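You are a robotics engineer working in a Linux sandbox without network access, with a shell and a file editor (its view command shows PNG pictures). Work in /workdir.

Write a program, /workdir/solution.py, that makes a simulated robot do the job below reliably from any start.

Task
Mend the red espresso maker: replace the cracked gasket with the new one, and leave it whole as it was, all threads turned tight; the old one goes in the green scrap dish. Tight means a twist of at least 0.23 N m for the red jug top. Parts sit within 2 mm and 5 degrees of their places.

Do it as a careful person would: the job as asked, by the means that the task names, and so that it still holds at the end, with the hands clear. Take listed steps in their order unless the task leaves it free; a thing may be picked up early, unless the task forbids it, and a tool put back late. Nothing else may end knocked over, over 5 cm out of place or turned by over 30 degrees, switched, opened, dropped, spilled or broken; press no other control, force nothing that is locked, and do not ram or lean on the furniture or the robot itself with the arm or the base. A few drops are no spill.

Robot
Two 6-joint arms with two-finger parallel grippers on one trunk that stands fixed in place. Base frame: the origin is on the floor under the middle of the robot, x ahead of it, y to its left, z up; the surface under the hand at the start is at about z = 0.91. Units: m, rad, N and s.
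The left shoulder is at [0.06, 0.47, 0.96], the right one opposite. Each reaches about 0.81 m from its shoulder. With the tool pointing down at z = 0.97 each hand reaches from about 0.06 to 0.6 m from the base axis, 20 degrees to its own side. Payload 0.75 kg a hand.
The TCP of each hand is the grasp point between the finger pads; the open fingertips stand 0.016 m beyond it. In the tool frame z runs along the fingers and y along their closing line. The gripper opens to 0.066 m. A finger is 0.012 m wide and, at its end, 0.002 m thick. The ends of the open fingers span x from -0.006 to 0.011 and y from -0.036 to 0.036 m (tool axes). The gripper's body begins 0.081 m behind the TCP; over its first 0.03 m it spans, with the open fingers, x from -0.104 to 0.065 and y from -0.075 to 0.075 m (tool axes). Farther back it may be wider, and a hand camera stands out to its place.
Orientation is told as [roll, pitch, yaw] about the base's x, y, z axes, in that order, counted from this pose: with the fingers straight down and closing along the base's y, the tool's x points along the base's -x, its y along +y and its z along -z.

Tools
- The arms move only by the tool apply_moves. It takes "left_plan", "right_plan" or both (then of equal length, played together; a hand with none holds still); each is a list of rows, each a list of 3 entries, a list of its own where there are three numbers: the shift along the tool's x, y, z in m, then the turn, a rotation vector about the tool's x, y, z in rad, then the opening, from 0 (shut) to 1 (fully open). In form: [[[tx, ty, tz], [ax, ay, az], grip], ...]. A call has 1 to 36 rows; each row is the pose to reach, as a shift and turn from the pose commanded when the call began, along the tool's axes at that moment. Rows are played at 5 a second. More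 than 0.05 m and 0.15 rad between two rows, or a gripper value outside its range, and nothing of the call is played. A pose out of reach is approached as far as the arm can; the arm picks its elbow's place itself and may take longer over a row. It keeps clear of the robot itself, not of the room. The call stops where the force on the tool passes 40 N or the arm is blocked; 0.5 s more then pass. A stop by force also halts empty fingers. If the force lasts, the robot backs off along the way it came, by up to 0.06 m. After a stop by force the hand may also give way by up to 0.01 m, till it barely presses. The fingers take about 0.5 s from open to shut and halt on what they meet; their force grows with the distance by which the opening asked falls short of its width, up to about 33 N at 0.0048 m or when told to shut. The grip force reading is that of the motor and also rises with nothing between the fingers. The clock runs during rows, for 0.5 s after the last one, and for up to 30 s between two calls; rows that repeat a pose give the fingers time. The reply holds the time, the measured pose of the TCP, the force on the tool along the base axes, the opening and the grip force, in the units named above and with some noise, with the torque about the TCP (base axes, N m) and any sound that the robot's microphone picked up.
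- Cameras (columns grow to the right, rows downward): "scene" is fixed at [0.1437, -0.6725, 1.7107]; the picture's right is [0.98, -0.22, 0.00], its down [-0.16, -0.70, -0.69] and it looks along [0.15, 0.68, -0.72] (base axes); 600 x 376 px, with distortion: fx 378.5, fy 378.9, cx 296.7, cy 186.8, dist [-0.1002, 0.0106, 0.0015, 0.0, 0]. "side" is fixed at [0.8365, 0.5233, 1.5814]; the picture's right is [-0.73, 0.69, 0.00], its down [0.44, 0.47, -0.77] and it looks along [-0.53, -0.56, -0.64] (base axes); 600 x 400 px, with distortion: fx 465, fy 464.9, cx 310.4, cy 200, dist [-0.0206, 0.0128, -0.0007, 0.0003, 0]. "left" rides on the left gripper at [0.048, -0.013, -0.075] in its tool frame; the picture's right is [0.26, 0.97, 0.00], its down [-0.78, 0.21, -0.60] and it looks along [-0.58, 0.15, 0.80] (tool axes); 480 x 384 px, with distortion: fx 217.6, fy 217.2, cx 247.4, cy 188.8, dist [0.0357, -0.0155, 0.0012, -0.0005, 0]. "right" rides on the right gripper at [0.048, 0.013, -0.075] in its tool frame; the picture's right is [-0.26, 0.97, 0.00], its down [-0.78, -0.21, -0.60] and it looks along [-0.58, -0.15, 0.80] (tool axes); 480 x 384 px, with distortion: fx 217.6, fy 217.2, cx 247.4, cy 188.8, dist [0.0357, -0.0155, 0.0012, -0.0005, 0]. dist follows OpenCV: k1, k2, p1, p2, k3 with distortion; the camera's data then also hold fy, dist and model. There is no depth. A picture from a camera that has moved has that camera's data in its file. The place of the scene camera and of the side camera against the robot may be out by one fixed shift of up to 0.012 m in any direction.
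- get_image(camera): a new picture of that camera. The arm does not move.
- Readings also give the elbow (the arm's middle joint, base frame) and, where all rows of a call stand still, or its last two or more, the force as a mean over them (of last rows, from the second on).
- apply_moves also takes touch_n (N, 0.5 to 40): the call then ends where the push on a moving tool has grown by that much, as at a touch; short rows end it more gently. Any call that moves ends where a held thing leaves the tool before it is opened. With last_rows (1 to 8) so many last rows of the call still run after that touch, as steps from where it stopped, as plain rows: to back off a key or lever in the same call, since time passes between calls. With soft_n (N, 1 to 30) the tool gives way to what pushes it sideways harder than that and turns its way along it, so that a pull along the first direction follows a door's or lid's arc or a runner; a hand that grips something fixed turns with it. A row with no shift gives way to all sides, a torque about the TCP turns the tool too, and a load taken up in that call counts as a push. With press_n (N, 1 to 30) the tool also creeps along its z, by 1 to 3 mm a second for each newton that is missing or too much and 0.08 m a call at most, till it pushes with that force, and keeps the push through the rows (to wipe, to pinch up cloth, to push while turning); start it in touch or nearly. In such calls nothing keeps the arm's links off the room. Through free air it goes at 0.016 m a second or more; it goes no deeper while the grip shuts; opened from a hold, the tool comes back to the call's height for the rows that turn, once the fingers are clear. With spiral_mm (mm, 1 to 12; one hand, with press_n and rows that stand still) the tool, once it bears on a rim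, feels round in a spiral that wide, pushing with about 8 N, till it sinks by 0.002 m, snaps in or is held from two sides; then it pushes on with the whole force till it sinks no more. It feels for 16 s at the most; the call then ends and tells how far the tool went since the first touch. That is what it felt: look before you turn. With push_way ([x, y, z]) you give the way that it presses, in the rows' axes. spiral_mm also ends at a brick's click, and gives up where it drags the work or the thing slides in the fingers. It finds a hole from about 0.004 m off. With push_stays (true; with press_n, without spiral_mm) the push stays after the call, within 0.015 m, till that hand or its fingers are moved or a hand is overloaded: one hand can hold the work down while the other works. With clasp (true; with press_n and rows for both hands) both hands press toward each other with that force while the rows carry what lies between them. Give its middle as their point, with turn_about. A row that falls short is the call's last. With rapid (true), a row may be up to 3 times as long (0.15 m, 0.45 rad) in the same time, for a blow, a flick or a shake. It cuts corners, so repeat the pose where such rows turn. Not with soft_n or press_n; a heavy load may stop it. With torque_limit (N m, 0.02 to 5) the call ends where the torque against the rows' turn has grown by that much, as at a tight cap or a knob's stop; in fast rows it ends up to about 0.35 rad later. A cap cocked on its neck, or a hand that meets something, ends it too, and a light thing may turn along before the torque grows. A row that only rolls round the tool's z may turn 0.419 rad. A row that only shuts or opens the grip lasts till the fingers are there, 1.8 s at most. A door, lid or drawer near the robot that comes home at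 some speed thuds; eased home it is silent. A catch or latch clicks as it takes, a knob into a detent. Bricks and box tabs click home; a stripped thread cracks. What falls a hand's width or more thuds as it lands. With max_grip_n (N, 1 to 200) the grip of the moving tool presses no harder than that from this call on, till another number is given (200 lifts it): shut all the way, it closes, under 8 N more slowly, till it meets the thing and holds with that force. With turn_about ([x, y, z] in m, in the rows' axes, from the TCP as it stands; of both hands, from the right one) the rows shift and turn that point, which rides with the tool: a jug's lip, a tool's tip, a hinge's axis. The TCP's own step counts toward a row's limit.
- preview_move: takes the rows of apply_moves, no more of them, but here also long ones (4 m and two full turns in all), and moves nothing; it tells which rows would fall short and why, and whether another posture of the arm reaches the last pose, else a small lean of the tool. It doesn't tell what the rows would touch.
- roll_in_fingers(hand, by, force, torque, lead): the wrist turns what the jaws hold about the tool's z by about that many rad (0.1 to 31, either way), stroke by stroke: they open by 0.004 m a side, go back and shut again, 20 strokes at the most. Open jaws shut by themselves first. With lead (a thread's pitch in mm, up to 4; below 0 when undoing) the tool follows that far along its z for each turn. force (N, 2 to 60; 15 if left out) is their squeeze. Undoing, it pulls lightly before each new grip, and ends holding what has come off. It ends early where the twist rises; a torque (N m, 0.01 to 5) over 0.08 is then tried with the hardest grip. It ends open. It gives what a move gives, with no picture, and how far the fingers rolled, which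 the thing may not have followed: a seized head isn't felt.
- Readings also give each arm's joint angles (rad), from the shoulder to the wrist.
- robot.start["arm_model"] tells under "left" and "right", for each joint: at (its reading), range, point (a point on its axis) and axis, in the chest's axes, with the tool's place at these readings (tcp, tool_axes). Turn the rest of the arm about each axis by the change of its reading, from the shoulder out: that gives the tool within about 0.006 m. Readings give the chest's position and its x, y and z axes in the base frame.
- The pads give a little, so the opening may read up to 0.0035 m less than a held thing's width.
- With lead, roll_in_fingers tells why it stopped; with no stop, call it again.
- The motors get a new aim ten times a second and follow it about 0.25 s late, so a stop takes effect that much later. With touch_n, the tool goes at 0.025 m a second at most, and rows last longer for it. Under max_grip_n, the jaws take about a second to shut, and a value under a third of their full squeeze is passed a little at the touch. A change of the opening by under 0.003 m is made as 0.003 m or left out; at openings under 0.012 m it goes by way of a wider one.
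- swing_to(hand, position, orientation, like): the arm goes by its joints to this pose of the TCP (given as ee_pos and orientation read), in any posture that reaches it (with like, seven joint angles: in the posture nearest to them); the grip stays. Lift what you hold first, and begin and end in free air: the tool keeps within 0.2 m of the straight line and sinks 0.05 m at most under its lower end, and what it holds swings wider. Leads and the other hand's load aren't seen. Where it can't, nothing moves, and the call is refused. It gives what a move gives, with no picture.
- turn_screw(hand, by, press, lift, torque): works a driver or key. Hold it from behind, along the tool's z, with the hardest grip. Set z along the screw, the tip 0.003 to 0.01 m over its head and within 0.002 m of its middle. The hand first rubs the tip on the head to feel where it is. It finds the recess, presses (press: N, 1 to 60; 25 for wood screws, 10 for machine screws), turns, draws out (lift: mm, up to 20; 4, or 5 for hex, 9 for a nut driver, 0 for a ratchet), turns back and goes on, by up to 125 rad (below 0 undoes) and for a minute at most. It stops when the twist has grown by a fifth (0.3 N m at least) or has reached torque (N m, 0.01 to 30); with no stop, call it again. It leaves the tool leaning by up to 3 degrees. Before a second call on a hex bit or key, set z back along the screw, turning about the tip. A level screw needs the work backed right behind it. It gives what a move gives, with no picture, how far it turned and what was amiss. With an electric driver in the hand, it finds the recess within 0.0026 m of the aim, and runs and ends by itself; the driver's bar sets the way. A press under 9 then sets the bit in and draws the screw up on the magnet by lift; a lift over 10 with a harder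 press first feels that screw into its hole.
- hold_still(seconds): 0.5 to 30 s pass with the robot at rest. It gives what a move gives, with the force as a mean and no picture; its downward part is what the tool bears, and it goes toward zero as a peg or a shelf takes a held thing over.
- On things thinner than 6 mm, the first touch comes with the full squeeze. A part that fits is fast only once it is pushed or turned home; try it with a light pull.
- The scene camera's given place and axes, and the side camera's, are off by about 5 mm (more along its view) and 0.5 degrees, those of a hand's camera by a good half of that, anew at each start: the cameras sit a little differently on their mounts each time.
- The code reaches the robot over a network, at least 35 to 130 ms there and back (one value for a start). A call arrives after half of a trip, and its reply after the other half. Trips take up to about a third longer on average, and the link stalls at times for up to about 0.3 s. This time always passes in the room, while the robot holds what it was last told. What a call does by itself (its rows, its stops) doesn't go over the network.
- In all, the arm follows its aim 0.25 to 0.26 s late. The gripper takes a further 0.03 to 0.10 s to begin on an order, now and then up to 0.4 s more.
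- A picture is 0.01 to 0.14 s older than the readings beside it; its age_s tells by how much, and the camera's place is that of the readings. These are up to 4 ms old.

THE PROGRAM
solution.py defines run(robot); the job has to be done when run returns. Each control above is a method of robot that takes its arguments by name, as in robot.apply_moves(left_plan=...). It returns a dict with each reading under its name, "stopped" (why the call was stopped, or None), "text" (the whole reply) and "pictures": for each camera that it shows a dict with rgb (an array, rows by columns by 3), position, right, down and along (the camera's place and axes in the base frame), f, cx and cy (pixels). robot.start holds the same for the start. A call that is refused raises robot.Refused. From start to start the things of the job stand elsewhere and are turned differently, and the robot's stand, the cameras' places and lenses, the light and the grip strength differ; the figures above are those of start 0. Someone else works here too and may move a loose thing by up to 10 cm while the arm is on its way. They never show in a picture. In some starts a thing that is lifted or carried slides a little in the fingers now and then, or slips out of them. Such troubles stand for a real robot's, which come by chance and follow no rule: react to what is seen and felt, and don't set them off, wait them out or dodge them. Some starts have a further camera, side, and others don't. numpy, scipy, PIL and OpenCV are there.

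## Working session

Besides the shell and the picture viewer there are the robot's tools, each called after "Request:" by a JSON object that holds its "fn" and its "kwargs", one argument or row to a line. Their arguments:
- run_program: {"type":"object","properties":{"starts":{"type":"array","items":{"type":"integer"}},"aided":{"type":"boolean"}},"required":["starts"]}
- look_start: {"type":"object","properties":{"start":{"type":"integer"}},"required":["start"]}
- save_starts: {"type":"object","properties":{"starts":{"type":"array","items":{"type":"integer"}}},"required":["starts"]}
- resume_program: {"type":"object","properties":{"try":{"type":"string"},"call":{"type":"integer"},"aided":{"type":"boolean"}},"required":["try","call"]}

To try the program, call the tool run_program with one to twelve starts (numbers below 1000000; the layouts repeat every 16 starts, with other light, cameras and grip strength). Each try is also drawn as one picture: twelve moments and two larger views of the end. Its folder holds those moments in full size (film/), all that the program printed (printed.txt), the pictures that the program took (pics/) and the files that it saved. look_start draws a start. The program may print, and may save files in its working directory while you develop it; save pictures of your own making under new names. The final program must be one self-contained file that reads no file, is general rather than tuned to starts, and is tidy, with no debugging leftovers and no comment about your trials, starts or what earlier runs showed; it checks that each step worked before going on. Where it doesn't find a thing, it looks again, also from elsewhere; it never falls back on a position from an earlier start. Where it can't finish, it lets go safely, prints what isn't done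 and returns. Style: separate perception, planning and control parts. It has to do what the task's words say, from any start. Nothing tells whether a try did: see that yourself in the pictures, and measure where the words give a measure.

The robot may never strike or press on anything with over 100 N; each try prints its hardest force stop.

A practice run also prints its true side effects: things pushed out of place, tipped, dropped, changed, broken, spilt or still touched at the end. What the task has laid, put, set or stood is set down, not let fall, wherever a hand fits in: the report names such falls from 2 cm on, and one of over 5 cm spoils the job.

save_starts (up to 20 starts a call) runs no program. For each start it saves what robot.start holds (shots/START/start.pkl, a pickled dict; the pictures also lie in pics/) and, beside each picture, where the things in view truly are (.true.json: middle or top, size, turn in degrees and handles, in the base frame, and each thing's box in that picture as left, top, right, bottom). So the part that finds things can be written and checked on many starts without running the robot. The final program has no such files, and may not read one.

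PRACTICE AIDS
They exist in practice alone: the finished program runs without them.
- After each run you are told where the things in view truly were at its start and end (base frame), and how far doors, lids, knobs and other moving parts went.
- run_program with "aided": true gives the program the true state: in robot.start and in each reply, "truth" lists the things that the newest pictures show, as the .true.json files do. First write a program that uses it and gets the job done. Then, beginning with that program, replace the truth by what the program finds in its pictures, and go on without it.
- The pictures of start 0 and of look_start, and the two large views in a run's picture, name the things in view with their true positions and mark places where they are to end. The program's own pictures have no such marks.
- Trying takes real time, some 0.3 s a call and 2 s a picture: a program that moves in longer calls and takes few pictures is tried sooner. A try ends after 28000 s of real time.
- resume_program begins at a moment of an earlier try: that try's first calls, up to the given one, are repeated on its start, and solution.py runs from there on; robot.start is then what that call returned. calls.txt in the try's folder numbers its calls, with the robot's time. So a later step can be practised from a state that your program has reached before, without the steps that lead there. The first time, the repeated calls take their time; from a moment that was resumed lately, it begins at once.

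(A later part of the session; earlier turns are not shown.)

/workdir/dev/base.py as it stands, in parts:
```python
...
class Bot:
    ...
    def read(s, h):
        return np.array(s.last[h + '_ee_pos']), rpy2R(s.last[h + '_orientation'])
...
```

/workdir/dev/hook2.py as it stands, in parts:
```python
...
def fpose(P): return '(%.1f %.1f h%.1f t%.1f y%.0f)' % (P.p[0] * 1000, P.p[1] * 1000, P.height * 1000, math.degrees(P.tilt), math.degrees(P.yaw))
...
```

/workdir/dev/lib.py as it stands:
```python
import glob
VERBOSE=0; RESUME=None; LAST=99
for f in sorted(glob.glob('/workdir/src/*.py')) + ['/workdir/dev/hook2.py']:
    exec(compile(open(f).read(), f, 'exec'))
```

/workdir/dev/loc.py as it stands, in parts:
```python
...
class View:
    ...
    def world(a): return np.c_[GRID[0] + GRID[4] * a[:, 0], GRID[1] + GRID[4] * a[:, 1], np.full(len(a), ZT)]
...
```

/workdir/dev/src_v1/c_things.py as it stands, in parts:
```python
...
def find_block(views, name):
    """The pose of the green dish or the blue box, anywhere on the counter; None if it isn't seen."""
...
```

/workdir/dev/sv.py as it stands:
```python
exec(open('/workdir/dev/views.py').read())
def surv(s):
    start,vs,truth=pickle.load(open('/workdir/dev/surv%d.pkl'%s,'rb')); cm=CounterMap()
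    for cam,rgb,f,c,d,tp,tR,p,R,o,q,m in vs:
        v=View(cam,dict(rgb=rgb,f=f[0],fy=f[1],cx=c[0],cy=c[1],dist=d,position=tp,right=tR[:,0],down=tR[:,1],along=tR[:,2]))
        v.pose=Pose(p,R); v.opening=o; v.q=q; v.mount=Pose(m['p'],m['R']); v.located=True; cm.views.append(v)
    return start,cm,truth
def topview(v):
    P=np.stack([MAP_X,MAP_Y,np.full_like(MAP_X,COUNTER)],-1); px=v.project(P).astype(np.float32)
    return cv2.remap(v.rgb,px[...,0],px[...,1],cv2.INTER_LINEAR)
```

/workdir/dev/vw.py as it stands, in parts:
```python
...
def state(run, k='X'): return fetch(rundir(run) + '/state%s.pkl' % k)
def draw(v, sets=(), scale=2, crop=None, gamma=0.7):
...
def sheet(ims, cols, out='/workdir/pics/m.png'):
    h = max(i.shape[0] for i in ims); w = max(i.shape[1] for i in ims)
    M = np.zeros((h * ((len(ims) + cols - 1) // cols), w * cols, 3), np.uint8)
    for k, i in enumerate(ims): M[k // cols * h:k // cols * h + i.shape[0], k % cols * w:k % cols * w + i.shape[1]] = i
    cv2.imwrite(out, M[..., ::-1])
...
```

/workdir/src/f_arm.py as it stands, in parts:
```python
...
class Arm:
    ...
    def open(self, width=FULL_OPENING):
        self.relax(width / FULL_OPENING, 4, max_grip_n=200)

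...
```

```bash
cd /workdir; cat > dev/b1.py <<'E'
exec(open('dev/vw.py').read().split("if __name__")[0])
job=state('035'); vs=job.world.counter.views
print([(v.camera) for v in vs])
sheet([draw(v) for v in vs],4)
for k in range(len(vs)): 
    p=find_block(vs[:k+1],'box'); print(k, p and fpose(p))
E
python3 dev/b1.py; cat dev/pl.py | head -40; ls shots | head -50; ls runs/028_start1
```

```text
['scene', 'left', 'left', 'left', 'right', 'right', 'right', 'left']
0 (444.0 -10.0 h0.0 t0.0 y174)
1 (444.0 -10.0 h0.0 t0.0 y174)
2 (447.0 -16.0 h0.0 t0.0 y168)
3 (447.0 -16.0 h0.0 t0.0 y168)
4 (447.0 -16.0 h0.0 t0.0 y168)
5 (444.0 -16.0 h0.0 t0.0 y168)
6 (444.0 -16.0 h0.0 t0.0 y168)
7 (657.0 -271.0 h0.0 t0.0 y132)
exec(open('/workdir/dev/sv.py').read())
import sys, os
def world_of(s):
    f='/workdir/dev/world%d.pkl'%s
    if not os.path.exists(f):
        start,cm,truth=surv(s); w=World(); w.counter=cm
        T=truth['two-cup boiler']; w.note('jug',upright(*T['centre'][:2],0,math.radians(T['yaw']+180)))
        for n in BLOCKS: w.places[n]=find_block(cm.views,n)
        w.places['new gasket']=lying('new gasket',w.places['box'].p,0.02)
        w.chart(); pickle.dump((start,{k:(v.p,v.R) for k,v in w.places.items()},(w.room_map,w.front)),open(f,'wb'))
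    start,pl,rm=pickle.load(open(f,'rb')); w=World(); w.places={k:Pose(*v) for k,v in pl.items()}; w.room_map,w.front=rm
    return w,Planner(w,{h:Chain(start,h) for h in HANDS})
def fc(c):
    if c is None: return 'NONE'
    pitch=math.asin(c.grip.R[:,0][2]) ; return '%s pitch %.2f to (%.3f,%.3f)'%(c.hand[0],pitch,*c.target.p[:2])
if __name__=='__main__':
  ims=[]
  for s in map(int,sys.argv[1:]):
    w,P=world_of(s); home=w.places['boiler']; t=time.time(); st=P.setup(home); t1=time.time()-t
    im=cv2.cvtColor(((w.room_map>0)*60+195).astype(np.uint8),cv2.COLOR_GRAY2RGB)
    def px(p): return tuple(((np.array(p[:2])-MAP_ORIGIN)/MAP_STEP).round().astype(int).tolist())
    def dr(sol,col):
        for x,y,_,_,r in sol: cv2.circle(im,px((x,y)),round(r*1000),col,2)
    dr(w.solids(),(0,0,0))
    for b in hand_balls(holder_pose(st.boiler,st.way)): cv2.circle(im,px(b),round(b[3]*1000),(0,160,255),1)
    out=['%d %s move %.0f turn %.0f way %.0f strain %.2f %.1fs'%(s,st.worker,1000*norm(st.boiler.p-home.p),math.degrees(wrapped(st.boiler.yaw-home.yaw)),math.degrees(st.way),P._strain(st,w.solids('jug','boiler')),t1)]
    def go(name,targets,keep=False,hands=None,**k):
        t=time.time(); c=None
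        for T in targets:
            for h in hands or sorted(HANDS,key=lambda h:P._distance(h,T.p)[0]):
                c=c or P.carry(h,name,T,0.001,keep,**k)
        if c:
            path=P.path(c,w.places[name]); cv2.polylines(im,[np.array([px(p.p) for p in path])],False,(255,0,255),2)
            w.note(name,c.target); dr(placed(SOLIDS[name],c.target),(255,0,0))
            out.append('%s: %s top %.0f %.1fs'%(name,fc(c),1000*max(p.height+SOLIDS[w.load(name)[-1]][0][1] for p in path),time.time()-t))
        else: out.append(name+': NONE')
        return c
    go('jug',[st.boiler],True)
    w.note('jug',st.boiler); w.twist=None; w.places['jug']=w.seat('jug').spun(math.pi)
    go('jug',P.parking('jug',st.worker),hands=[st.worker])
0
1
10
11
12
13
14
15
2
3
4
5
6
7
8
9
calls.txt
extra.pkl
film
film.png
log.pkl
pics
printed.txt
solution.py
```

View /workdir/pics/m.png

```text
read_image /workdir/pics/m.png failed: ret.returncode=1, ret.stderr=b'convert: the picture is 4800x1536 pixels; each side may be at most 4096\n'
```

```bash
cd /workdir; ls; wc -l src/*.py dev/*.py; cat dev/mk.sh; cat dev/hook2.py
```

```text
__pycache__
dev
pics
runs
shots
solution.py
src
start0
   149 src/a_geometry.py
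   320 src/b_counter.py
   385 src/c_things.py
   197 src/c_world.py
   123 src/d_chain.py
   357 src/e_plans.py
   228 src/f_arm.py
   247 src/g_hands.py
   281 src/h_job.py
     6 dev/b1.py
    41 dev/base.py
    50 dev/common.py
    11 dev/crank.py
    27 dev/e1.py
    70 dev/e10.py
    19 dev/e11.py
    15 dev/e12.py
    25 dev/e13.py
    33 dev/e14.py
    24 dev/e15.py
    27 dev/e16.py
    26 dev/e17.py
    28 dev/e18.py
    42 dev/e19.py
    24 dev/e2.py
    29 dev/e20.py
    35 dev/e21.py
    45 dev/e22.py
    10 dev/e23.py
    61 dev/e3.py
    33 dev/e4.py
    25 dev/e5.py
    41 dev/e6.py
    68 dev/e7.py
    49 dev/e8.py
    66 dev/e9.py
    13 dev/f1.py
     9 dev/h1.py
    15 dev/hm.py
    26 dev/hm2.py
    33 dev/hook.py
    93 dev/hook2.py
    25 dev/j1.py
    21 dev/j2.py
    24 dev/k1.py
     7 dev/k2.py
    35 dev/kin.py
    24 dev/lay.py
     7 dev/lg.py
     4 dev/lib.py
   164 dev/loc.py
    14 dev/mont.py
     8 dev/ov.py
    28 dev/p1.py
    13 dev/p2.py
    51 dev/pl.py
    13 dev/pl2.py
    14 dev/r1.py
    20 dev/r2.py
    15 dev/r3.py
    22 dev/r4.py
    10 dev/s1.py
    29 dev/s2.py
     7 dev/s3.py
    19 dev/s4.py
    18 dev/s5.py
     4 dev/s6.py
    39 dev/sp.py
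    10 dev/sv.py
    17 dev/t1.py
    19 dev/t2.py
    16 dev/t3.py
    17 dev/t4.py
    21 dev/t5.py
    31 dev/t6.py
     9 dev/t7.py
    67 dev/t8.py
    12 dev/v1.py
    15 dev/va.py
    31 dev/views.py
    23 dev/vw.py
    23 dev/x1.py
    26 dev/x2.py
  4378 total
#!/bin/bash
# mk.sh VERBOSE [RESUME] [LAST] [extra file]
cd /workdir
(cat src/*.py; echo "VERBOSE = ${1:-0}; RESUME = ${2:-None}; LAST = ${3:-99}"; cat dev/hook2.py; [ -n "$4" ] && cat $4) > solution.py
python3 -m py_compile solution.py && python3 -m pyflakes solution.py 2>/dev/null | head
import pickle, time, glob, traceback, sys
np.set_printoptions(suppress=True, linewidth=200, precision=4)
class Logged:
    def __init__(s, robot):
        s.r = robot; s.start = robot.start; s.Refused = robot.Refused; s.n = 0; s.pics = 0; s.truth = s.start.get('truth'); s.log = []
    def __getattr__(s, name):
        if name.startswith('__'): raise AttributeError(name)
        def f(**k):
            s.n += 1; s.pics += name == 'get_image'
            r = getattr(s.r, name)(**k)
            s.log.append((s.n, name, {a: b for a, b in k.items() if 'plan' not in a}, {a: b for a, b in r.items() if a != 'pictures'}))
            if r.get('truth'): s.truth = r['truth']
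            if r.get('stopped'): say('STOPPED', r['stopped'][:150])
            t = r.get('text', '')
            for line in t.splitlines():
                if 'sound' in line.lower() or 'heard' in line.lower() or 'microphone' in line.lower(): say('SOUND', line[:150])
            return r
        return f
    def __getstate__(s): return {'n': s.n, 'pics': s.pics}
    def __setstate__(s, d): s.__dict__.update(d)
ROBOT = None; VIEWS = []
def fmt(step): return '%s mm %s deg' % ((step[:3] * 1000).round(1), np.degrees(step[3:]).round(1))
def fpose(P): return '(%.1f %.1f h%.1f t%.1f y%.0f)' % (P.p[0] * 1000, P.p[1] * 1000, P.height * 1000, math.degrees(P.tilt), math.degrees(P.yaw))
def say(*a):
    print(ROBOT.n if ROBOT else '', *[fpose(x) if isinstance(x, Pose) else '%.4f' % x if isinstance(x, float) else x for x in a], flush=True)
TRUE_NAMES = {'jug': 'red jug top', 'boiler': 'two-cup boiler', 'plate': 'plate', 'old gasket': 'cracked', 'new gasket': 'new gasket', 'dish': 'dish', 'box': 'box'}
def truth(name):
    for t in (ROBOT.truth or []) if ROBOT else []:
        if TRUE_NAMES[name] in t['name']: return 'T %s y%s t%s %s' % (t.get('centre'), t.get('yaw'), t.get('tilt'), t.get('foot_top_z'))
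    return ''
def _wrap(cls, name, after):
    old = getattr(cls, name)
    def new(self, *a, **k):
        n = ROBOT.n if ROBOT else 0; r = old(self, *a, **k); after(self, a, r, n); return r
    setattr(cls, name, new)
def _look(arm, a, v, n):
    v.n = ROBOT.n; v.truth = ROBOT.truth; v.tool = arm.pose; VIEWS.append(v)
    if not v.located: say('   not located', arm.hand)
_wrap(Arm, 'look', _look)
_wrap(Arm, 'settle', lambda arm, a, r, n: (VERBOSE or not r or ROBOT.n - n > 6) and say('   settle', r, ROBOT.n - n, fmt(arm.miss(a[0]))))
_wrap(Arm, 'shut', lambda arm, a, r, n: VERBOSE and say('   shut', r))
_wrap(World, 'recheck', lambda w, a, r, n: (VERBOSE or not r) and say('   recheck', a[0], r, w.places[a[0]], truth(a[0])))
_wrap(World, 'align', lambda w, a, r, n: (VERBOSE or not r) and say('   align', r, w.places['boiler'], truth('boiler')))
_wrap(World, 'sight_held', lambda w, a, r, n: (VERBOSE or not r) and say('   held', a[0], r, 'guess', a[2], truth(a[0])))
def view_state(v): return {k: x for k, x in v.__dict__.items() if k not in ('smooth', 'light', 'colour')}
def view_restore(v, d):
    v.__dict__.update(d); v.smooth = cv2.GaussianBlur(v.rgb.astype(np.float32), (0, 0), 0.6); v.light = v.smooth.mean(2); v.colour = v.smooth / (v.level * np.exp(v.tint))
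View.__getstate__ = view_state; View.__setstate__ = view_restore
class Dumper(pickle.Pickler):
    def persistent_id(s, o): return o.__name__ if isinstance(o, type) and globals().get(o.__name__) is o else None
class Loader(pickle.Unpickler):
    def persistent_load(s, n): return globals()[n]
def _flat(o): return (_make, (type(o).__name__,), o.__getstate__() if type(o).__name__ in ('View', 'Logged') else o.__dict__)
def to_plain(o, memo):
    n = type(o).__name__
    if id(o) in memo: return memo[id(o)]
    if globals().get(n) is type(o):
        if isinstance(o, tuple): return {'__tuple': n, 'v': [to_plain(x, memo) for x in o]}
        r = memo[id(o)] = {'__class': n}
        d = o.__getstate__() if n in ('View', 'Logged') else o.__dict__
        r['d'] = {k: (None if n == 'Link' and k == 'readings' else to_plain(x, memo)) for k, x in d.items()}; return r
    if isinstance(o, dict):
        r = memo[id(o)] = {}; r.update({k: to_plain(x, memo) for k, x in o.items()}); return r
    if isinstance(o, list): return [to_plain(x, memo) for x in o]
    return o
def from_plain(o, memo):
    if id(o) in memo: return memo[id(o)]
    if isinstance(o, dict):
        if '__tuple' in o: return globals()[o['__tuple']](*[from_plain(x, memo) for x in o['v']])
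        if '__class' in o:
            c = globals()[o['__class']]; r = memo[id(o)] = c.__new__(c); d = {k: from_plain(x, memo) for k, x in o['d'].items()}
            r.__setstate__(d) if o['__class'] in ('View', 'Logged') else r.__dict__.update(d); return r
        r = memo[id(o)] = {}; r.update({k: from_plain(x, memo) for k, x in o.items()}); return r
    if isinstance(o, list): return [from_plain(x, memo) for x in o]
    return o
def save(o, f): pickle.dump(to_plain(o, {}), open(f, 'wb'))
def fetch(f): return from_plain(pickle.load(open(f, 'rb')), {})
def run(robot):
    global ROBOT
    ROBOT = Logged(robot); t0 = time.time(); first = 0
    if RESUME:
        first = RESUME[1]; job = fetch(glob.glob('/workdir/runs/%s*' % RESUME[0])[0] + '/state%d.pkl' % first)
        ROBOT.n = job.link.robot.n; job.link.robot = ROBOT; job.link.readings = robot.start
        job.world.__dict__.setdefault('home', job.__dict__.get('home')); job.hands.__dict__.setdefault('pinch_depth', 0.0002)
    else: job = Job(ROBOT)
    try:
        for k, (what, step) in list(enumerate(job.steps()))[first:LAST + 1]:
            say('== STEP', k, what, 'pics', ROBOT.pics, '%.0fs' % (time.time() - t0), 'clock', job.link.readings['clock']); save(job, 'state%d.pkl' % k); job.persist(step)
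        save(job, 'state%d.pkl' % (k + 1)); k < 8 or job.withdraw(); say('== DONE', 'pics', ROBOT.pics, '%.0fs' % (time.time() - t0))
    except Trouble as e: say('== TROUBLE', e); print(''.join(traceback.format_tb(e.__traceback__)[-3:]))
    except Exception: traceback.print_exc(file=sys.stdout, limit=-4)
    finally:
        save(VIEWS, 'views.pkl'); pickle.dump(ROBOT.log, open('log.pkl', 'wb')); save(job, 'stateX.pkl')
```

```bash
cd /workdir; cat src/a_*.py src/b_*.py
```

```text
import math
from collections import namedtuple
from contextlib import contextmanager, suppress

import cv2
import numpy as np
from scipy.ndimage import map_coordinates
from scipy.optimize import least_squares
from scipy.spatial.transform import Rotation

HANDS = ("left", "right")
UP = np.array([0.0, 0.0, 1.0])
COUNTER = 0.91
FULL_OPENING = 0.066
TOOL_DOWN = np.diag([-1.0, 1.0, -1.0])


class Trouble(Exception):
    """A step did not work and could not be made good."""


class Setback(Trouble):
    """A step did not work, but may be tried again."""


class Missing(Setback):
    def __init__(self, name):
        super().__init__(f"the {name} is not where it was")
        self.name = name


# ----------------------------------------------------------------------------
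# Geometry
# ----------------------------------------------------------------------------

def turn(vector):
    return cv2.Rodrigues(np.asarray(vector, float))[0]


def turn_of(matrix):
    return Rotation.from_matrix(matrix).as_rotvec()


def squared_up(matrix):
    u, _, vt = np.linalg.svd(matrix)
    return u @ vt


def unit(vector):
    return vector / np.maximum(np.linalg.norm(vector, axis=-1, keepdims=True), 1e-12)


def norm(vector):
    return float(np.linalg.norm(vector))


def wrapped(angle):
    return (angle + math.pi) % (2 * math.pi) - math.pi


def heading(angle):
    return np.array([math.cos(angle), math.sin(angle), 0.0])


def bearing(vector):
    return math.atan2(vector[1], vector[0])


def tool_axes(roll, pitch, yaw):
    return Rotation.from_euler("xyz", [roll, pitch, yaw]).as_matrix() @ TOOL_DOWN


def circle(radius, height, count=72):
    angle = np.linspace(0, 2 * math.pi, count, endpoint=False)
    return np.c_[radius * np.cos(angle), radius * np.sin(angle), np.full(count, height)]


def disc(radius):
    return cv2.getStructuringElement(cv2.MORPH_ELLIPSE, (2 * radius + 1, 2 * radius + 1))


class Pose:
    """A place p and axes R (as columns)."""

    def __init__(self, p, R=None):
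        self.p = np.array(p, float)
        self.R = np.eye(3) if R is None else np.array(R, float)

    def __matmul__(self, other):
        return Pose(self.p + self.R @ other.p, self.R @ other.R)

    def inverse(self):
        return Pose(-self.R.T @ self.p, self.R.T)

    def outward(self, points):
        return np.asarray(points) @ self.R.T + self.p

    def inward(self, points):
        return (np.asarray(points) - self.p) @ self.R

    def shifted(self, shift):
        return Pose(self.p + shift, self.R)

    def nudged(self, step):
        return Pose(self.p + step[:3], turn(step[3:]) @ self.R)

    def step_to(self, other):
        return np.r_[other.p - self.p, turn_of(other.R @ self.R.T)]

    def swung(self, centre, vector):
        r = turn(vector)
        return Pose(centre + r @ (self.p - centre), r @ self.R)

    def spun(self, angle):
        return Pose(self.p, self.R @ turn(UP * angle))

    @property
    def height(self):
        return float(self.p[2] - COUNTER)

    @property
    def yaw(self):
        return bearing(self.R[:, 0])

    @property
    def tilt(self):
        return math.acos(min(1.0, self.R[2, 2]))


def upright(x, y, height=0.0, yaw=0.0):
    return Pose([x, y, COUNTER + height], turn(UP * yaw))


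def levelled(pose):
    return upright(pose.p[0], pose.p[1], pose.height, pose.yaw)


def between(first, last, stride, twist):
    """Poses along the straight way from the first to the last, which is among them."""
    step = first.step_to(last)
    count = max(1, math.ceil(max(norm(step[:3]) / stride, norm(step[3:]) / twist)))
    return [first.nudged(step * k / count) for k in range(1, count + 1)]


def apart(first, second):
    """The distance between two poses, seen from above."""
    return norm((first.p - second.p)[:2])


# ----------------------------------------------------------------------------
# Perception: pictures, and where they were taken from
# ----------------------------------------------------------------------------

MAP_ORIGIN = np.array([0.22, -0.50])
MAP_SHAPE = (1140, 660)
MAP_STEP = 0.001
MAP_X, MAP_Y = np.meshgrid((MAP_ORIGIN[0] + MAP_STEP * np.arange(MAP_SHAPE[1])).astype(np.float32),
                           (MAP_ORIGIN[1] + MAP_STEP * np.arange(MAP_SHAPE[0])).astype(np.float32))


class View:
    """A picture with its lens and the best known pose of its camera."""

    def __init__(self, camera, picture):
        self.camera = camera
        self.rgb = np.asarray(picture["rgb"])[..., :3]
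        self.height, self.width = self.rgb.shape[:2]
        self.focal = (float(picture["f"]), float(picture.get("fy", picture["f"])))
        self.centre = (float(picture["cx"]), float(picture["cy"]))
        self.distortion = [float(k) for k in picture.get("dist", [0] * 5)]
        self.told = Pose(picture["position"],
                         squared_up(np.array([picture["right"], picture["down"], picture["along"]]).T))
        self.pose = self.told
        self.located = False
        self.smooth = cv2.GaussianBlur(self.rgb.astype(np.float32), (0, 0), 0.6)
        self.light = self.smooth.mean(2)
        self.level, self.tint = self._counter_colour()
        self.colour = self.smooth / (self.level * np.exp(self.tint))

    def _counter_colour(self):
        """Brightness and colour cast, taken from the bare counter."""
        spots = np.stack([MAP_X[200:1050:4, 80:430:4], MAP_Y[200:1050:4, 80:430:4]], -1).reshape(-1, 2)
        spots = np.c_[spots, np.full(len(spots), COUNTER)]
        pixels = self.project(spots)[self.shows(spots)].astype(int)
        rgb = self.smooth[pixels[:, 1], pixels[:, 0]] if len(pixels) > 50 else self.smooth[::4, ::4].reshape(-1, 3)
        light = rgb.mean(1) + 1
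        cast = np.log((rgb + 1) / light[:, None])
        bare = (light > 0.6 * np.percentile(light, 85)) & (np.abs(cast).max(1) < 0.3)
        if bare.sum() < 20:
            bare[:] = True
        return float(np.median(light[bare])), np.median(cast[bare], 0).astype(np.float32)

    def pixels(self, local):
        depth = np.maximum(local[..., 2], 1e-4)
        x = np.clip(local[..., 0] / depth, -1.7, 1.7)
        y = np.clip(local[..., 1] / depth, -1.7, 1.7)
        k1, k2, p1, p2, k3 = self.distortion
        r2 = x * x + y * y
        gain = 1 + r2 * (k1 + r2 * (k2 + r2 * k3))
        u = x * gain + 2 * p1 * x * y + p2 * (r2 + 2 * x * x)
        v = y * gain + p1 * (r2 + 2 * y * y) + 2 * p2 * x * y
        return np.stack([u * self.focal[0] + self.centre[0], v * self.focal[1] + self.centre[1]], -1)

    def project(self, points):
        return self.pixels(self.pose.inward(points))

    def inside(self, pixels, margin=2):
        return ((pixels[..., 0] > margin) & (pixels[..., 0] < self.width - 1 - margin)
                & (pixels[..., 1] > margin) & (pixels[..., 1] < self.height - 1 - margin))

    def shows(self, points):
        local = self.pose.inward(points)
        return (np.hypot(local[..., 0], local[..., 1]) < 1.6 * local[..., 2]) & self.inside(self.pixels(local))

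    def rays(self, pixels):
        pixels = np.asarray(pixels, float)
        lens = np.array([[self.focal[0], 0, self.centre[0]], [0, self.focal[1], self.centre[1]], [0, 0, 1]])
        flat = cv2.undistortPoints(pixels.reshape(-1, 1, 2), lens, np.array(self.distortion)).reshape(pixels.shape)
        return np.concatenate([flat, np.ones(flat.shape[:-1] + (1,))], -1) @ self.pose.R.T

    def at_height(self, pixels, height):
        rays = self.rays(pixels)
        return self.pose.p + rays * ((COUNTER + height - self.pose.p[2]) / rays[..., 2:])

    def sample(self, image, points):
        pixels = self.project(points)
        return map_coordinates(image, [pixels[..., 1], pixels[..., 0]], order=1, mode="nearest")

    def bare_counter(self):
        """Mask of what has the counter's colour, its small speckles included."""
        colour = cv2.GaussianBlur(self.colour, (0, 0), 0.8) + 0.06
        light = colour.mean(2)
        tinted = np.abs(np.log(colour / light[..., None])).max(2) > 0.17
        dark = light < 0.5
        large = cv2.morphologyEx((tinted | dark).astype(np.uint8), cv2.MORPH_OPEN, disc(5))
        bright = cv2.morphologyEx((tinted & ~dark).astype(np.uint8), cv2.MORPH_OPEN, disc(1))
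        return ((cv2.dilate(large, disc(3)) | cv2.dilate(bright, disc(2))) == 0).astype(np.uint8)

    def speckles(self, blur=1.0):
        """The counter's pattern as seen from straight above: pattern, where it is valid, size of a pixel there."""
        p, R = self.pose.p.astype(np.float32), self.pose.R.astype(np.float32)
        x, y, drop = MAP_X - p[0], MAP_Y - p[1], np.float32(max(p[2] - COUNTER, 0.005))
        local = np.stack([x * R[0, k] + y * R[1, k] - drop * R[2, k] for k in range(3)], -1)
        pixels = self.pixels(local)
        u, v = np.ascontiguousarray(pixels[..., 0]), np.ascontiguousarray(pixels[..., 1])
        depth = np.maximum(local[..., 2], 1e-3)
        size = np.sqrt(depth ** 3 / drop) / self.focal[0] * ((x * x + y * y) / drop ** 2 + 1) ** 0.125
        valid = (self.inside(pixels) & (np.hypot(local[..., 0], local[..., 1]) < 1.6 * local[..., 2]) & (size < 0.006)
                 & (cv2.remap(self.bare_counter(), u, v, cv2.INTER_NEAREST) > 0)).astype(np.float32)
        grey = cv2.remap(np.log(self.light + 0.1 * self.level), u, v, cv2.INTER_CUBIC)
        ground = cv2.GaussianBlur(grey * valid, (0, 0), 6) / (cv2.GaussianBlur(valid, (0, 0), 6) + 1e-3)
        return cv2.GaussianBlur((grey - ground) * valid, (0, 0), blur) * valid, valid, size


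def blobs(mask, least):
    """The connected parts of a mask with so many pixels or more, the largest first."""
    count, labels, stats, _ = cv2.connectedComponentsWithStats(mask.astype(np.uint8))
    order = sorted(range(1, count), key=lambda k: -stats[k, cv2.CC_STAT_AREA])
    return [labels == k for k in order if stats[k, cv2.CC_STAT_AREA] >= least]


def match_speckles(known, seen, reach, half=16, stride=16, least=0.55):
    """Finds patches of one top view in another; gives their places on the counter in both."""
    side = 2 * half + 1
    usable = ((cv2.blur(seen[1], (side, side)) > 0.85) & (cv2.blur(known[1], (side, side)) > 0.6)
              & (cv2.blur(seen[0] ** 2, (side, side)) > 0.015 ** 2))
    padded, pairs = np.pad(known[0], reach), []
    for y, x in np.argwhere(usable[half:-half:stride, half:-half:stride]) * stride + half:
        score = cv2.matchTemplate(padded[y - half:y + half + 2 * reach + 1, x - half:x + half + 2 * reach + 1],
                                  seen[0][y - half:y + half + 1, x - half:x + half + 1], cv2.TM_CCOEFF_NORMED)
        _, best, _, (i, j) = cv2.minMaxLoc(score)
        if best > least and 0 < i < 2 * reach and 0 < j < 2 * reach:
            dx = 0.5 * (score[j, i + 1] - score[j, i - 1]) / (2 * best - score[j, i + 1] - score[j, i - 1] + 1e-9)
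            dy = 0.5 * (score[j + 1, i] - score[j - 1, i]) / (2 * best - score[j + 1, i] - score[j - 1, i] + 1e-9)
            pairs.append((x + i - reach + dx, y + j - reach + dy, x, y))
    pairs = np.array(pairs).reshape(-1, 4)
    return MAP_ORIGIN + MAP_STEP * pairs[:, :2], MAP_ORIGIN + MAP_STEP * pairs[:, 2:]


def consistent(first, second, tolerance):
    """Keeps the matches that fit one plane."""
    if len(first) >= 10:
        found, keep = cv2.findHomography(second * 1000, first * 1000, cv2.RANSAC, tolerance * 1000, maxIters=3000)
        if found is not None and keep.sum() >= 10:
            return first[keep.ravel() > 0], second[keep.ravel() > 0]
    return first[:0], second[:0]


def on_counter(places):
    return np.c_[places, np.full(len(places), COUNTER)]


def counter_hits(pose, local_rays):
    rays = local_rays @ pose.R.T
    return pose.p[:2] + rays[:, :2] * ((COUNTER - pose.p[2]) / rays[:, 2:])


class CounterMap:
    """A picture of the counter's speckles, made in this run, against which each camera is located."""

    # Stages of a search: reach and half the patch's side in map steps, tolerance in m, blur.
    WIDEST = ((110, 26, 0.005, 2.0), (20, 20, 0.003, 1.4), (4, 16, 0.0012, 1.0))
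    WIDE = ((45, 22, 0.004, 1.5), (10, 18, 0.002, 1.2), (4, 16, 0.0012, 1.0))
    NARROW = ((12, 16, 0.002, 1.0), (4, 14, 0.001, 0.8))

    def __init__(self):
        self.views = []
        self._clear()

    def _clear(self):
        self.total = np.zeros(MAP_SHAPE, np.float32)
        self.weight = np.zeros(MAP_SHAPE, np.float32)

    def _paint(self, view):
        pattern, valid, size = view.speckles(0.7)
        weight = cv2.erode(valid, disc(2)) / (np.maximum(size, 0.0009) * 1000) ** 4
        self.total += pattern * weight
        self.weight += weight
        self.picture = (self.total / (self.weight + 1e-9), (self.weight > 0).astype(np.float32))

    def _repaint(self):
        self._clear()
        for view in self.views:
            self._paint(view)

    def add(self, view):
        view.located = True
        self.views.append(view)
        self._paint(view)

    def locate(self, view, wide=False):
        """Corrects the view's pose; tells whether that worked."""
        guess = view.pose
        for stages in ([self.WIDEST, self.WIDE] if wide else [self.NARROW, self.WIDE]):
            for reach, half, tolerance, blur in stages:
                known, seen = match_speckles(self.picture, view.speckles(blur), reach, half, half - 2)
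                tried = len(known)
                known, seen = consistent(known, seen, tolerance)
                if not len(known):
                    break
                rays = view.pose.inward(on_counter(seen))
                fit = least_squares(
                    lambda step: np.r_[(counter_hits(guess.nudged(step), rays) - known).ravel() / (0.4 * tolerance),
                                       step / np.repeat([0.015, 0.06], 3)],
                    guess.step_to(view.pose), loss="soft_l1", x_scale=np.repeat([0.01, 0.03], 3))
                view.pose = guess.nudged(fit.x)
            if len(known) >= max(25, 0.45 * tried) and norm(view.pose.p - guess.p) < (0.08 if wide else 0.03):
                view.located = True
                return True
            view.pose = guess
        return False

    def adjust(self):
        """Adjusts the poses of all the map's views together, which also levels the map."""
        views = self.views
        tops = [view.speckles() for view in views]
        links = []
        for i in range(len(views)):
            for j in range(i):
                first, second = consistent(*match_speckles(tops[i], tops[j], 5, 16, 24, 0.6), 0.0012)
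                if len(first):
                    column, row = ((second - MAP_ORIGIN) / MAP_STEP).round().astype(int).T
                    spread = 0.0001 + 0.15 * np.hypot(tops[i][2][row, column], tops[j][2][row, column])
                    links.append((i, j, views[i].pose.inward(on_counter(first)),
                                  views[j].pose.inward(on_counter(second)), spread[:, None]))
        trust = np.array([np.repeat([0.012, 0.06] if view.camera in HANDS else [0.008, 0.01], 3) for view in views])

        def misfit(steps):
            steps = steps.reshape(-1, 6)
            poses = [view.told.nudged(step) for view, step in zip(views, steps)]
            parts = [(steps / trust).ravel()]
            for i, j, first, second, spread in links:
                size = ((poses[i].p[2] + poses[j].p[2] - 2 * COUNTER)
                        / (views[i].pose.p[2] + views[j].pose.p[2] - 2 * COUNTER))
                parts.append(((counter_hits(poses[i], first) - counter_hits(poses[j], second)) / spread / size).ravel())
            return np.concatenate(parts)

        fit = least_squares(misfit, np.concatenate([view.told.step_to(view.pose) for view in views]),
                            loss="soft_l1", x_scale=np.tile(np.repeat([0.01, 0.03], 3), len(views)), max_nfev=12)
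        for view, step in zip(views, fit.x.reshape(-1, 6)):
            view.pose = view.told.nudged(step)
        self._repaint()

    def rescale(self, centre, factor):
        for view in self.views:
            view.pose = Pose(centre + factor * (view.pose.p - centre), view.pose.R)
        self._repaint()

    def bare(self):
        """Mask of the map where nothing stands: views from different places show the same speckles there, or it is a
        small patch amid those which some view shows speckled."""
        tops, best = [view.speckles(1.5)[:2] for view in self.views], np.zeros(MAP_SHAPE, np.float32)
        for i, (first, first_valid) in enumerate(tops):
            for second, second_valid in tops[:i]:
                both = first_valid * second_valid
                share, product, one, two = (cv2.blur(image * both, (21, 21))
                                            for image in (both, first * second, first ** 2, second ** 2))
                likeness = product / np.sqrt((one.clip(0) + 1e-5) * (two.clip(0) + 1e-5))
                best = np.maximum(best, likeness * both * (share > 0.6))
        bare = cv2.morphologyEx((best > 0.75).astype(np.uint8), cv2.MORPH_OPEN, disc(4))
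        bare = cv2.morphologyEx(bare, cv2.MORPH_CLOSE, disc(10))
        speckled = np.any([valid * cv2.blur(pattern ** 2, (21, 21)) > 0.012 ** 2 for pattern, valid in tops], 0)
        for patch in blobs(bare == 0, 1):
            if patch.sum() * MAP_STEP ** 2 < 0.015 and speckled[patch].mean() > 0.85:
                bare[patch] = 1
        return bare


def strongest_fall(image, pixels, normals, reach, gap=1.0):
    """Along each normal, the place where the image falls most: offset, size of the fall, values before and after."""
    offsets = np.arange(-reach - gap, reach + gap + 0.01, 0.25)
    line = pixels[:, None] + offsets[None, :, None] * normals[:, None]
    values = map_coordinates(image, [line[..., 1], line[..., 0]], order=1, mode="nearest")
    span = int(round(8 * gap))
    fall = values[:, :-span] - values[:, span:]
    offsets = offsets[span // 2:-span // 2]
    best = (fall * (1 - 0.4 * (offsets / reach) ** 2)).argmax(1)
    rows = np.arange(len(pixels))
    peak = fall[rows, best]
    weight = np.maximum(fall - 0.6 * peak[:, None], 0) * (np.abs(offsets - offsets[best][:, None]) < 1.6)
    found = (weight * offsets).sum(1) / (weight.sum(1) + 1e-9)
    return found, peak, values[rows, best], values[rows, best + span]


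# Straight edges of a finger in tool axes, y counted outward from its tip's inner face: from, to, samples.
FINGER_EDGES = (((0.00937, 0.00045, 0.01717), (0.01621, 0.01637, -0.018), np.linspace(0.08, 1, 16)),
                ((-0.00052, 0.0, 0.01604), (0.00937, 0.00045, 0.01717), np.linspace(0.2, 0.8, 5)),
                ((-0.02361, 0.00634, -0.048), (-0.00052, 0.0, 0.01604), np.linspace(0, 0.93, 16)))


def fit_mount(nominal, views):
    """The hand camera's true pose in tool axes, from the fingers' outlines in its own pictures."""
    def outline(view):
        points, ways, sides = [], [], []
        for side in (-1, 1):
            for first, last, shares in FINGER_EDGES:
                first, last = ((np.array(end) + [0, view.opening / 2, 0]) * [1, side, 1] for end in (first, last))
                points += [first + share * (last - first) for share in shares]
                ways += [unit(last - first)] * len(shares)
                sides += [side] * len(shares)
        return np.array(points), np.array(ways), np.array(sides)[:, None]

    step = np.zeros(6)
    for reach in (25, 25, 12, 6, 4, 3):
        mount, marks = nominal.nudged(step), []
        for view in views:
            points, ways, sides = outline(view)
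            pixels = view.pixels(mount.inward(points))
            along = unit(view.pixels(mount.inward(points + 1e-4 * ways)) - pixels)
            normals = np.c_[along[:, 1], -along[:, 0]] * sides
            light = view.colour.max(2)
            offset = strongest_fall(-np.log(light + 0.15), pixels, normals, reach)[0]
            pixels = pixels + offset[:, None] * normals
            offset, _, inner, outer = strongest_fall(-light, pixels, normals, 1.5)
            good = view.inside(pixels, 3) & (outer < 1.5 * inner - 0.08)
            marks.append((view, points[good], (pixels + offset[:, None] * normals)[good], normals[good]))

        def misfit(step):
            mount = nominal.nudged(step)
            parts = [((view.pixels(mount.inward(points)) - pixels) * normals).sum(1) / 0.5
                     for view, points, pixels, normals in marks]
            return np.concatenate(parts + [step / np.repeat([0.003, 0.004], 3)])

        fit = least_squares(misfit, step, loss="cauchy", f_scale=max(1.5, reach / 4), x_scale=0.003)
        step = fit.x
    good = int((np.abs(fit.fun[:-6]) < 1.5).sum())
    return nominal.nudged(step) if good >= 30 * len(views) else None
```

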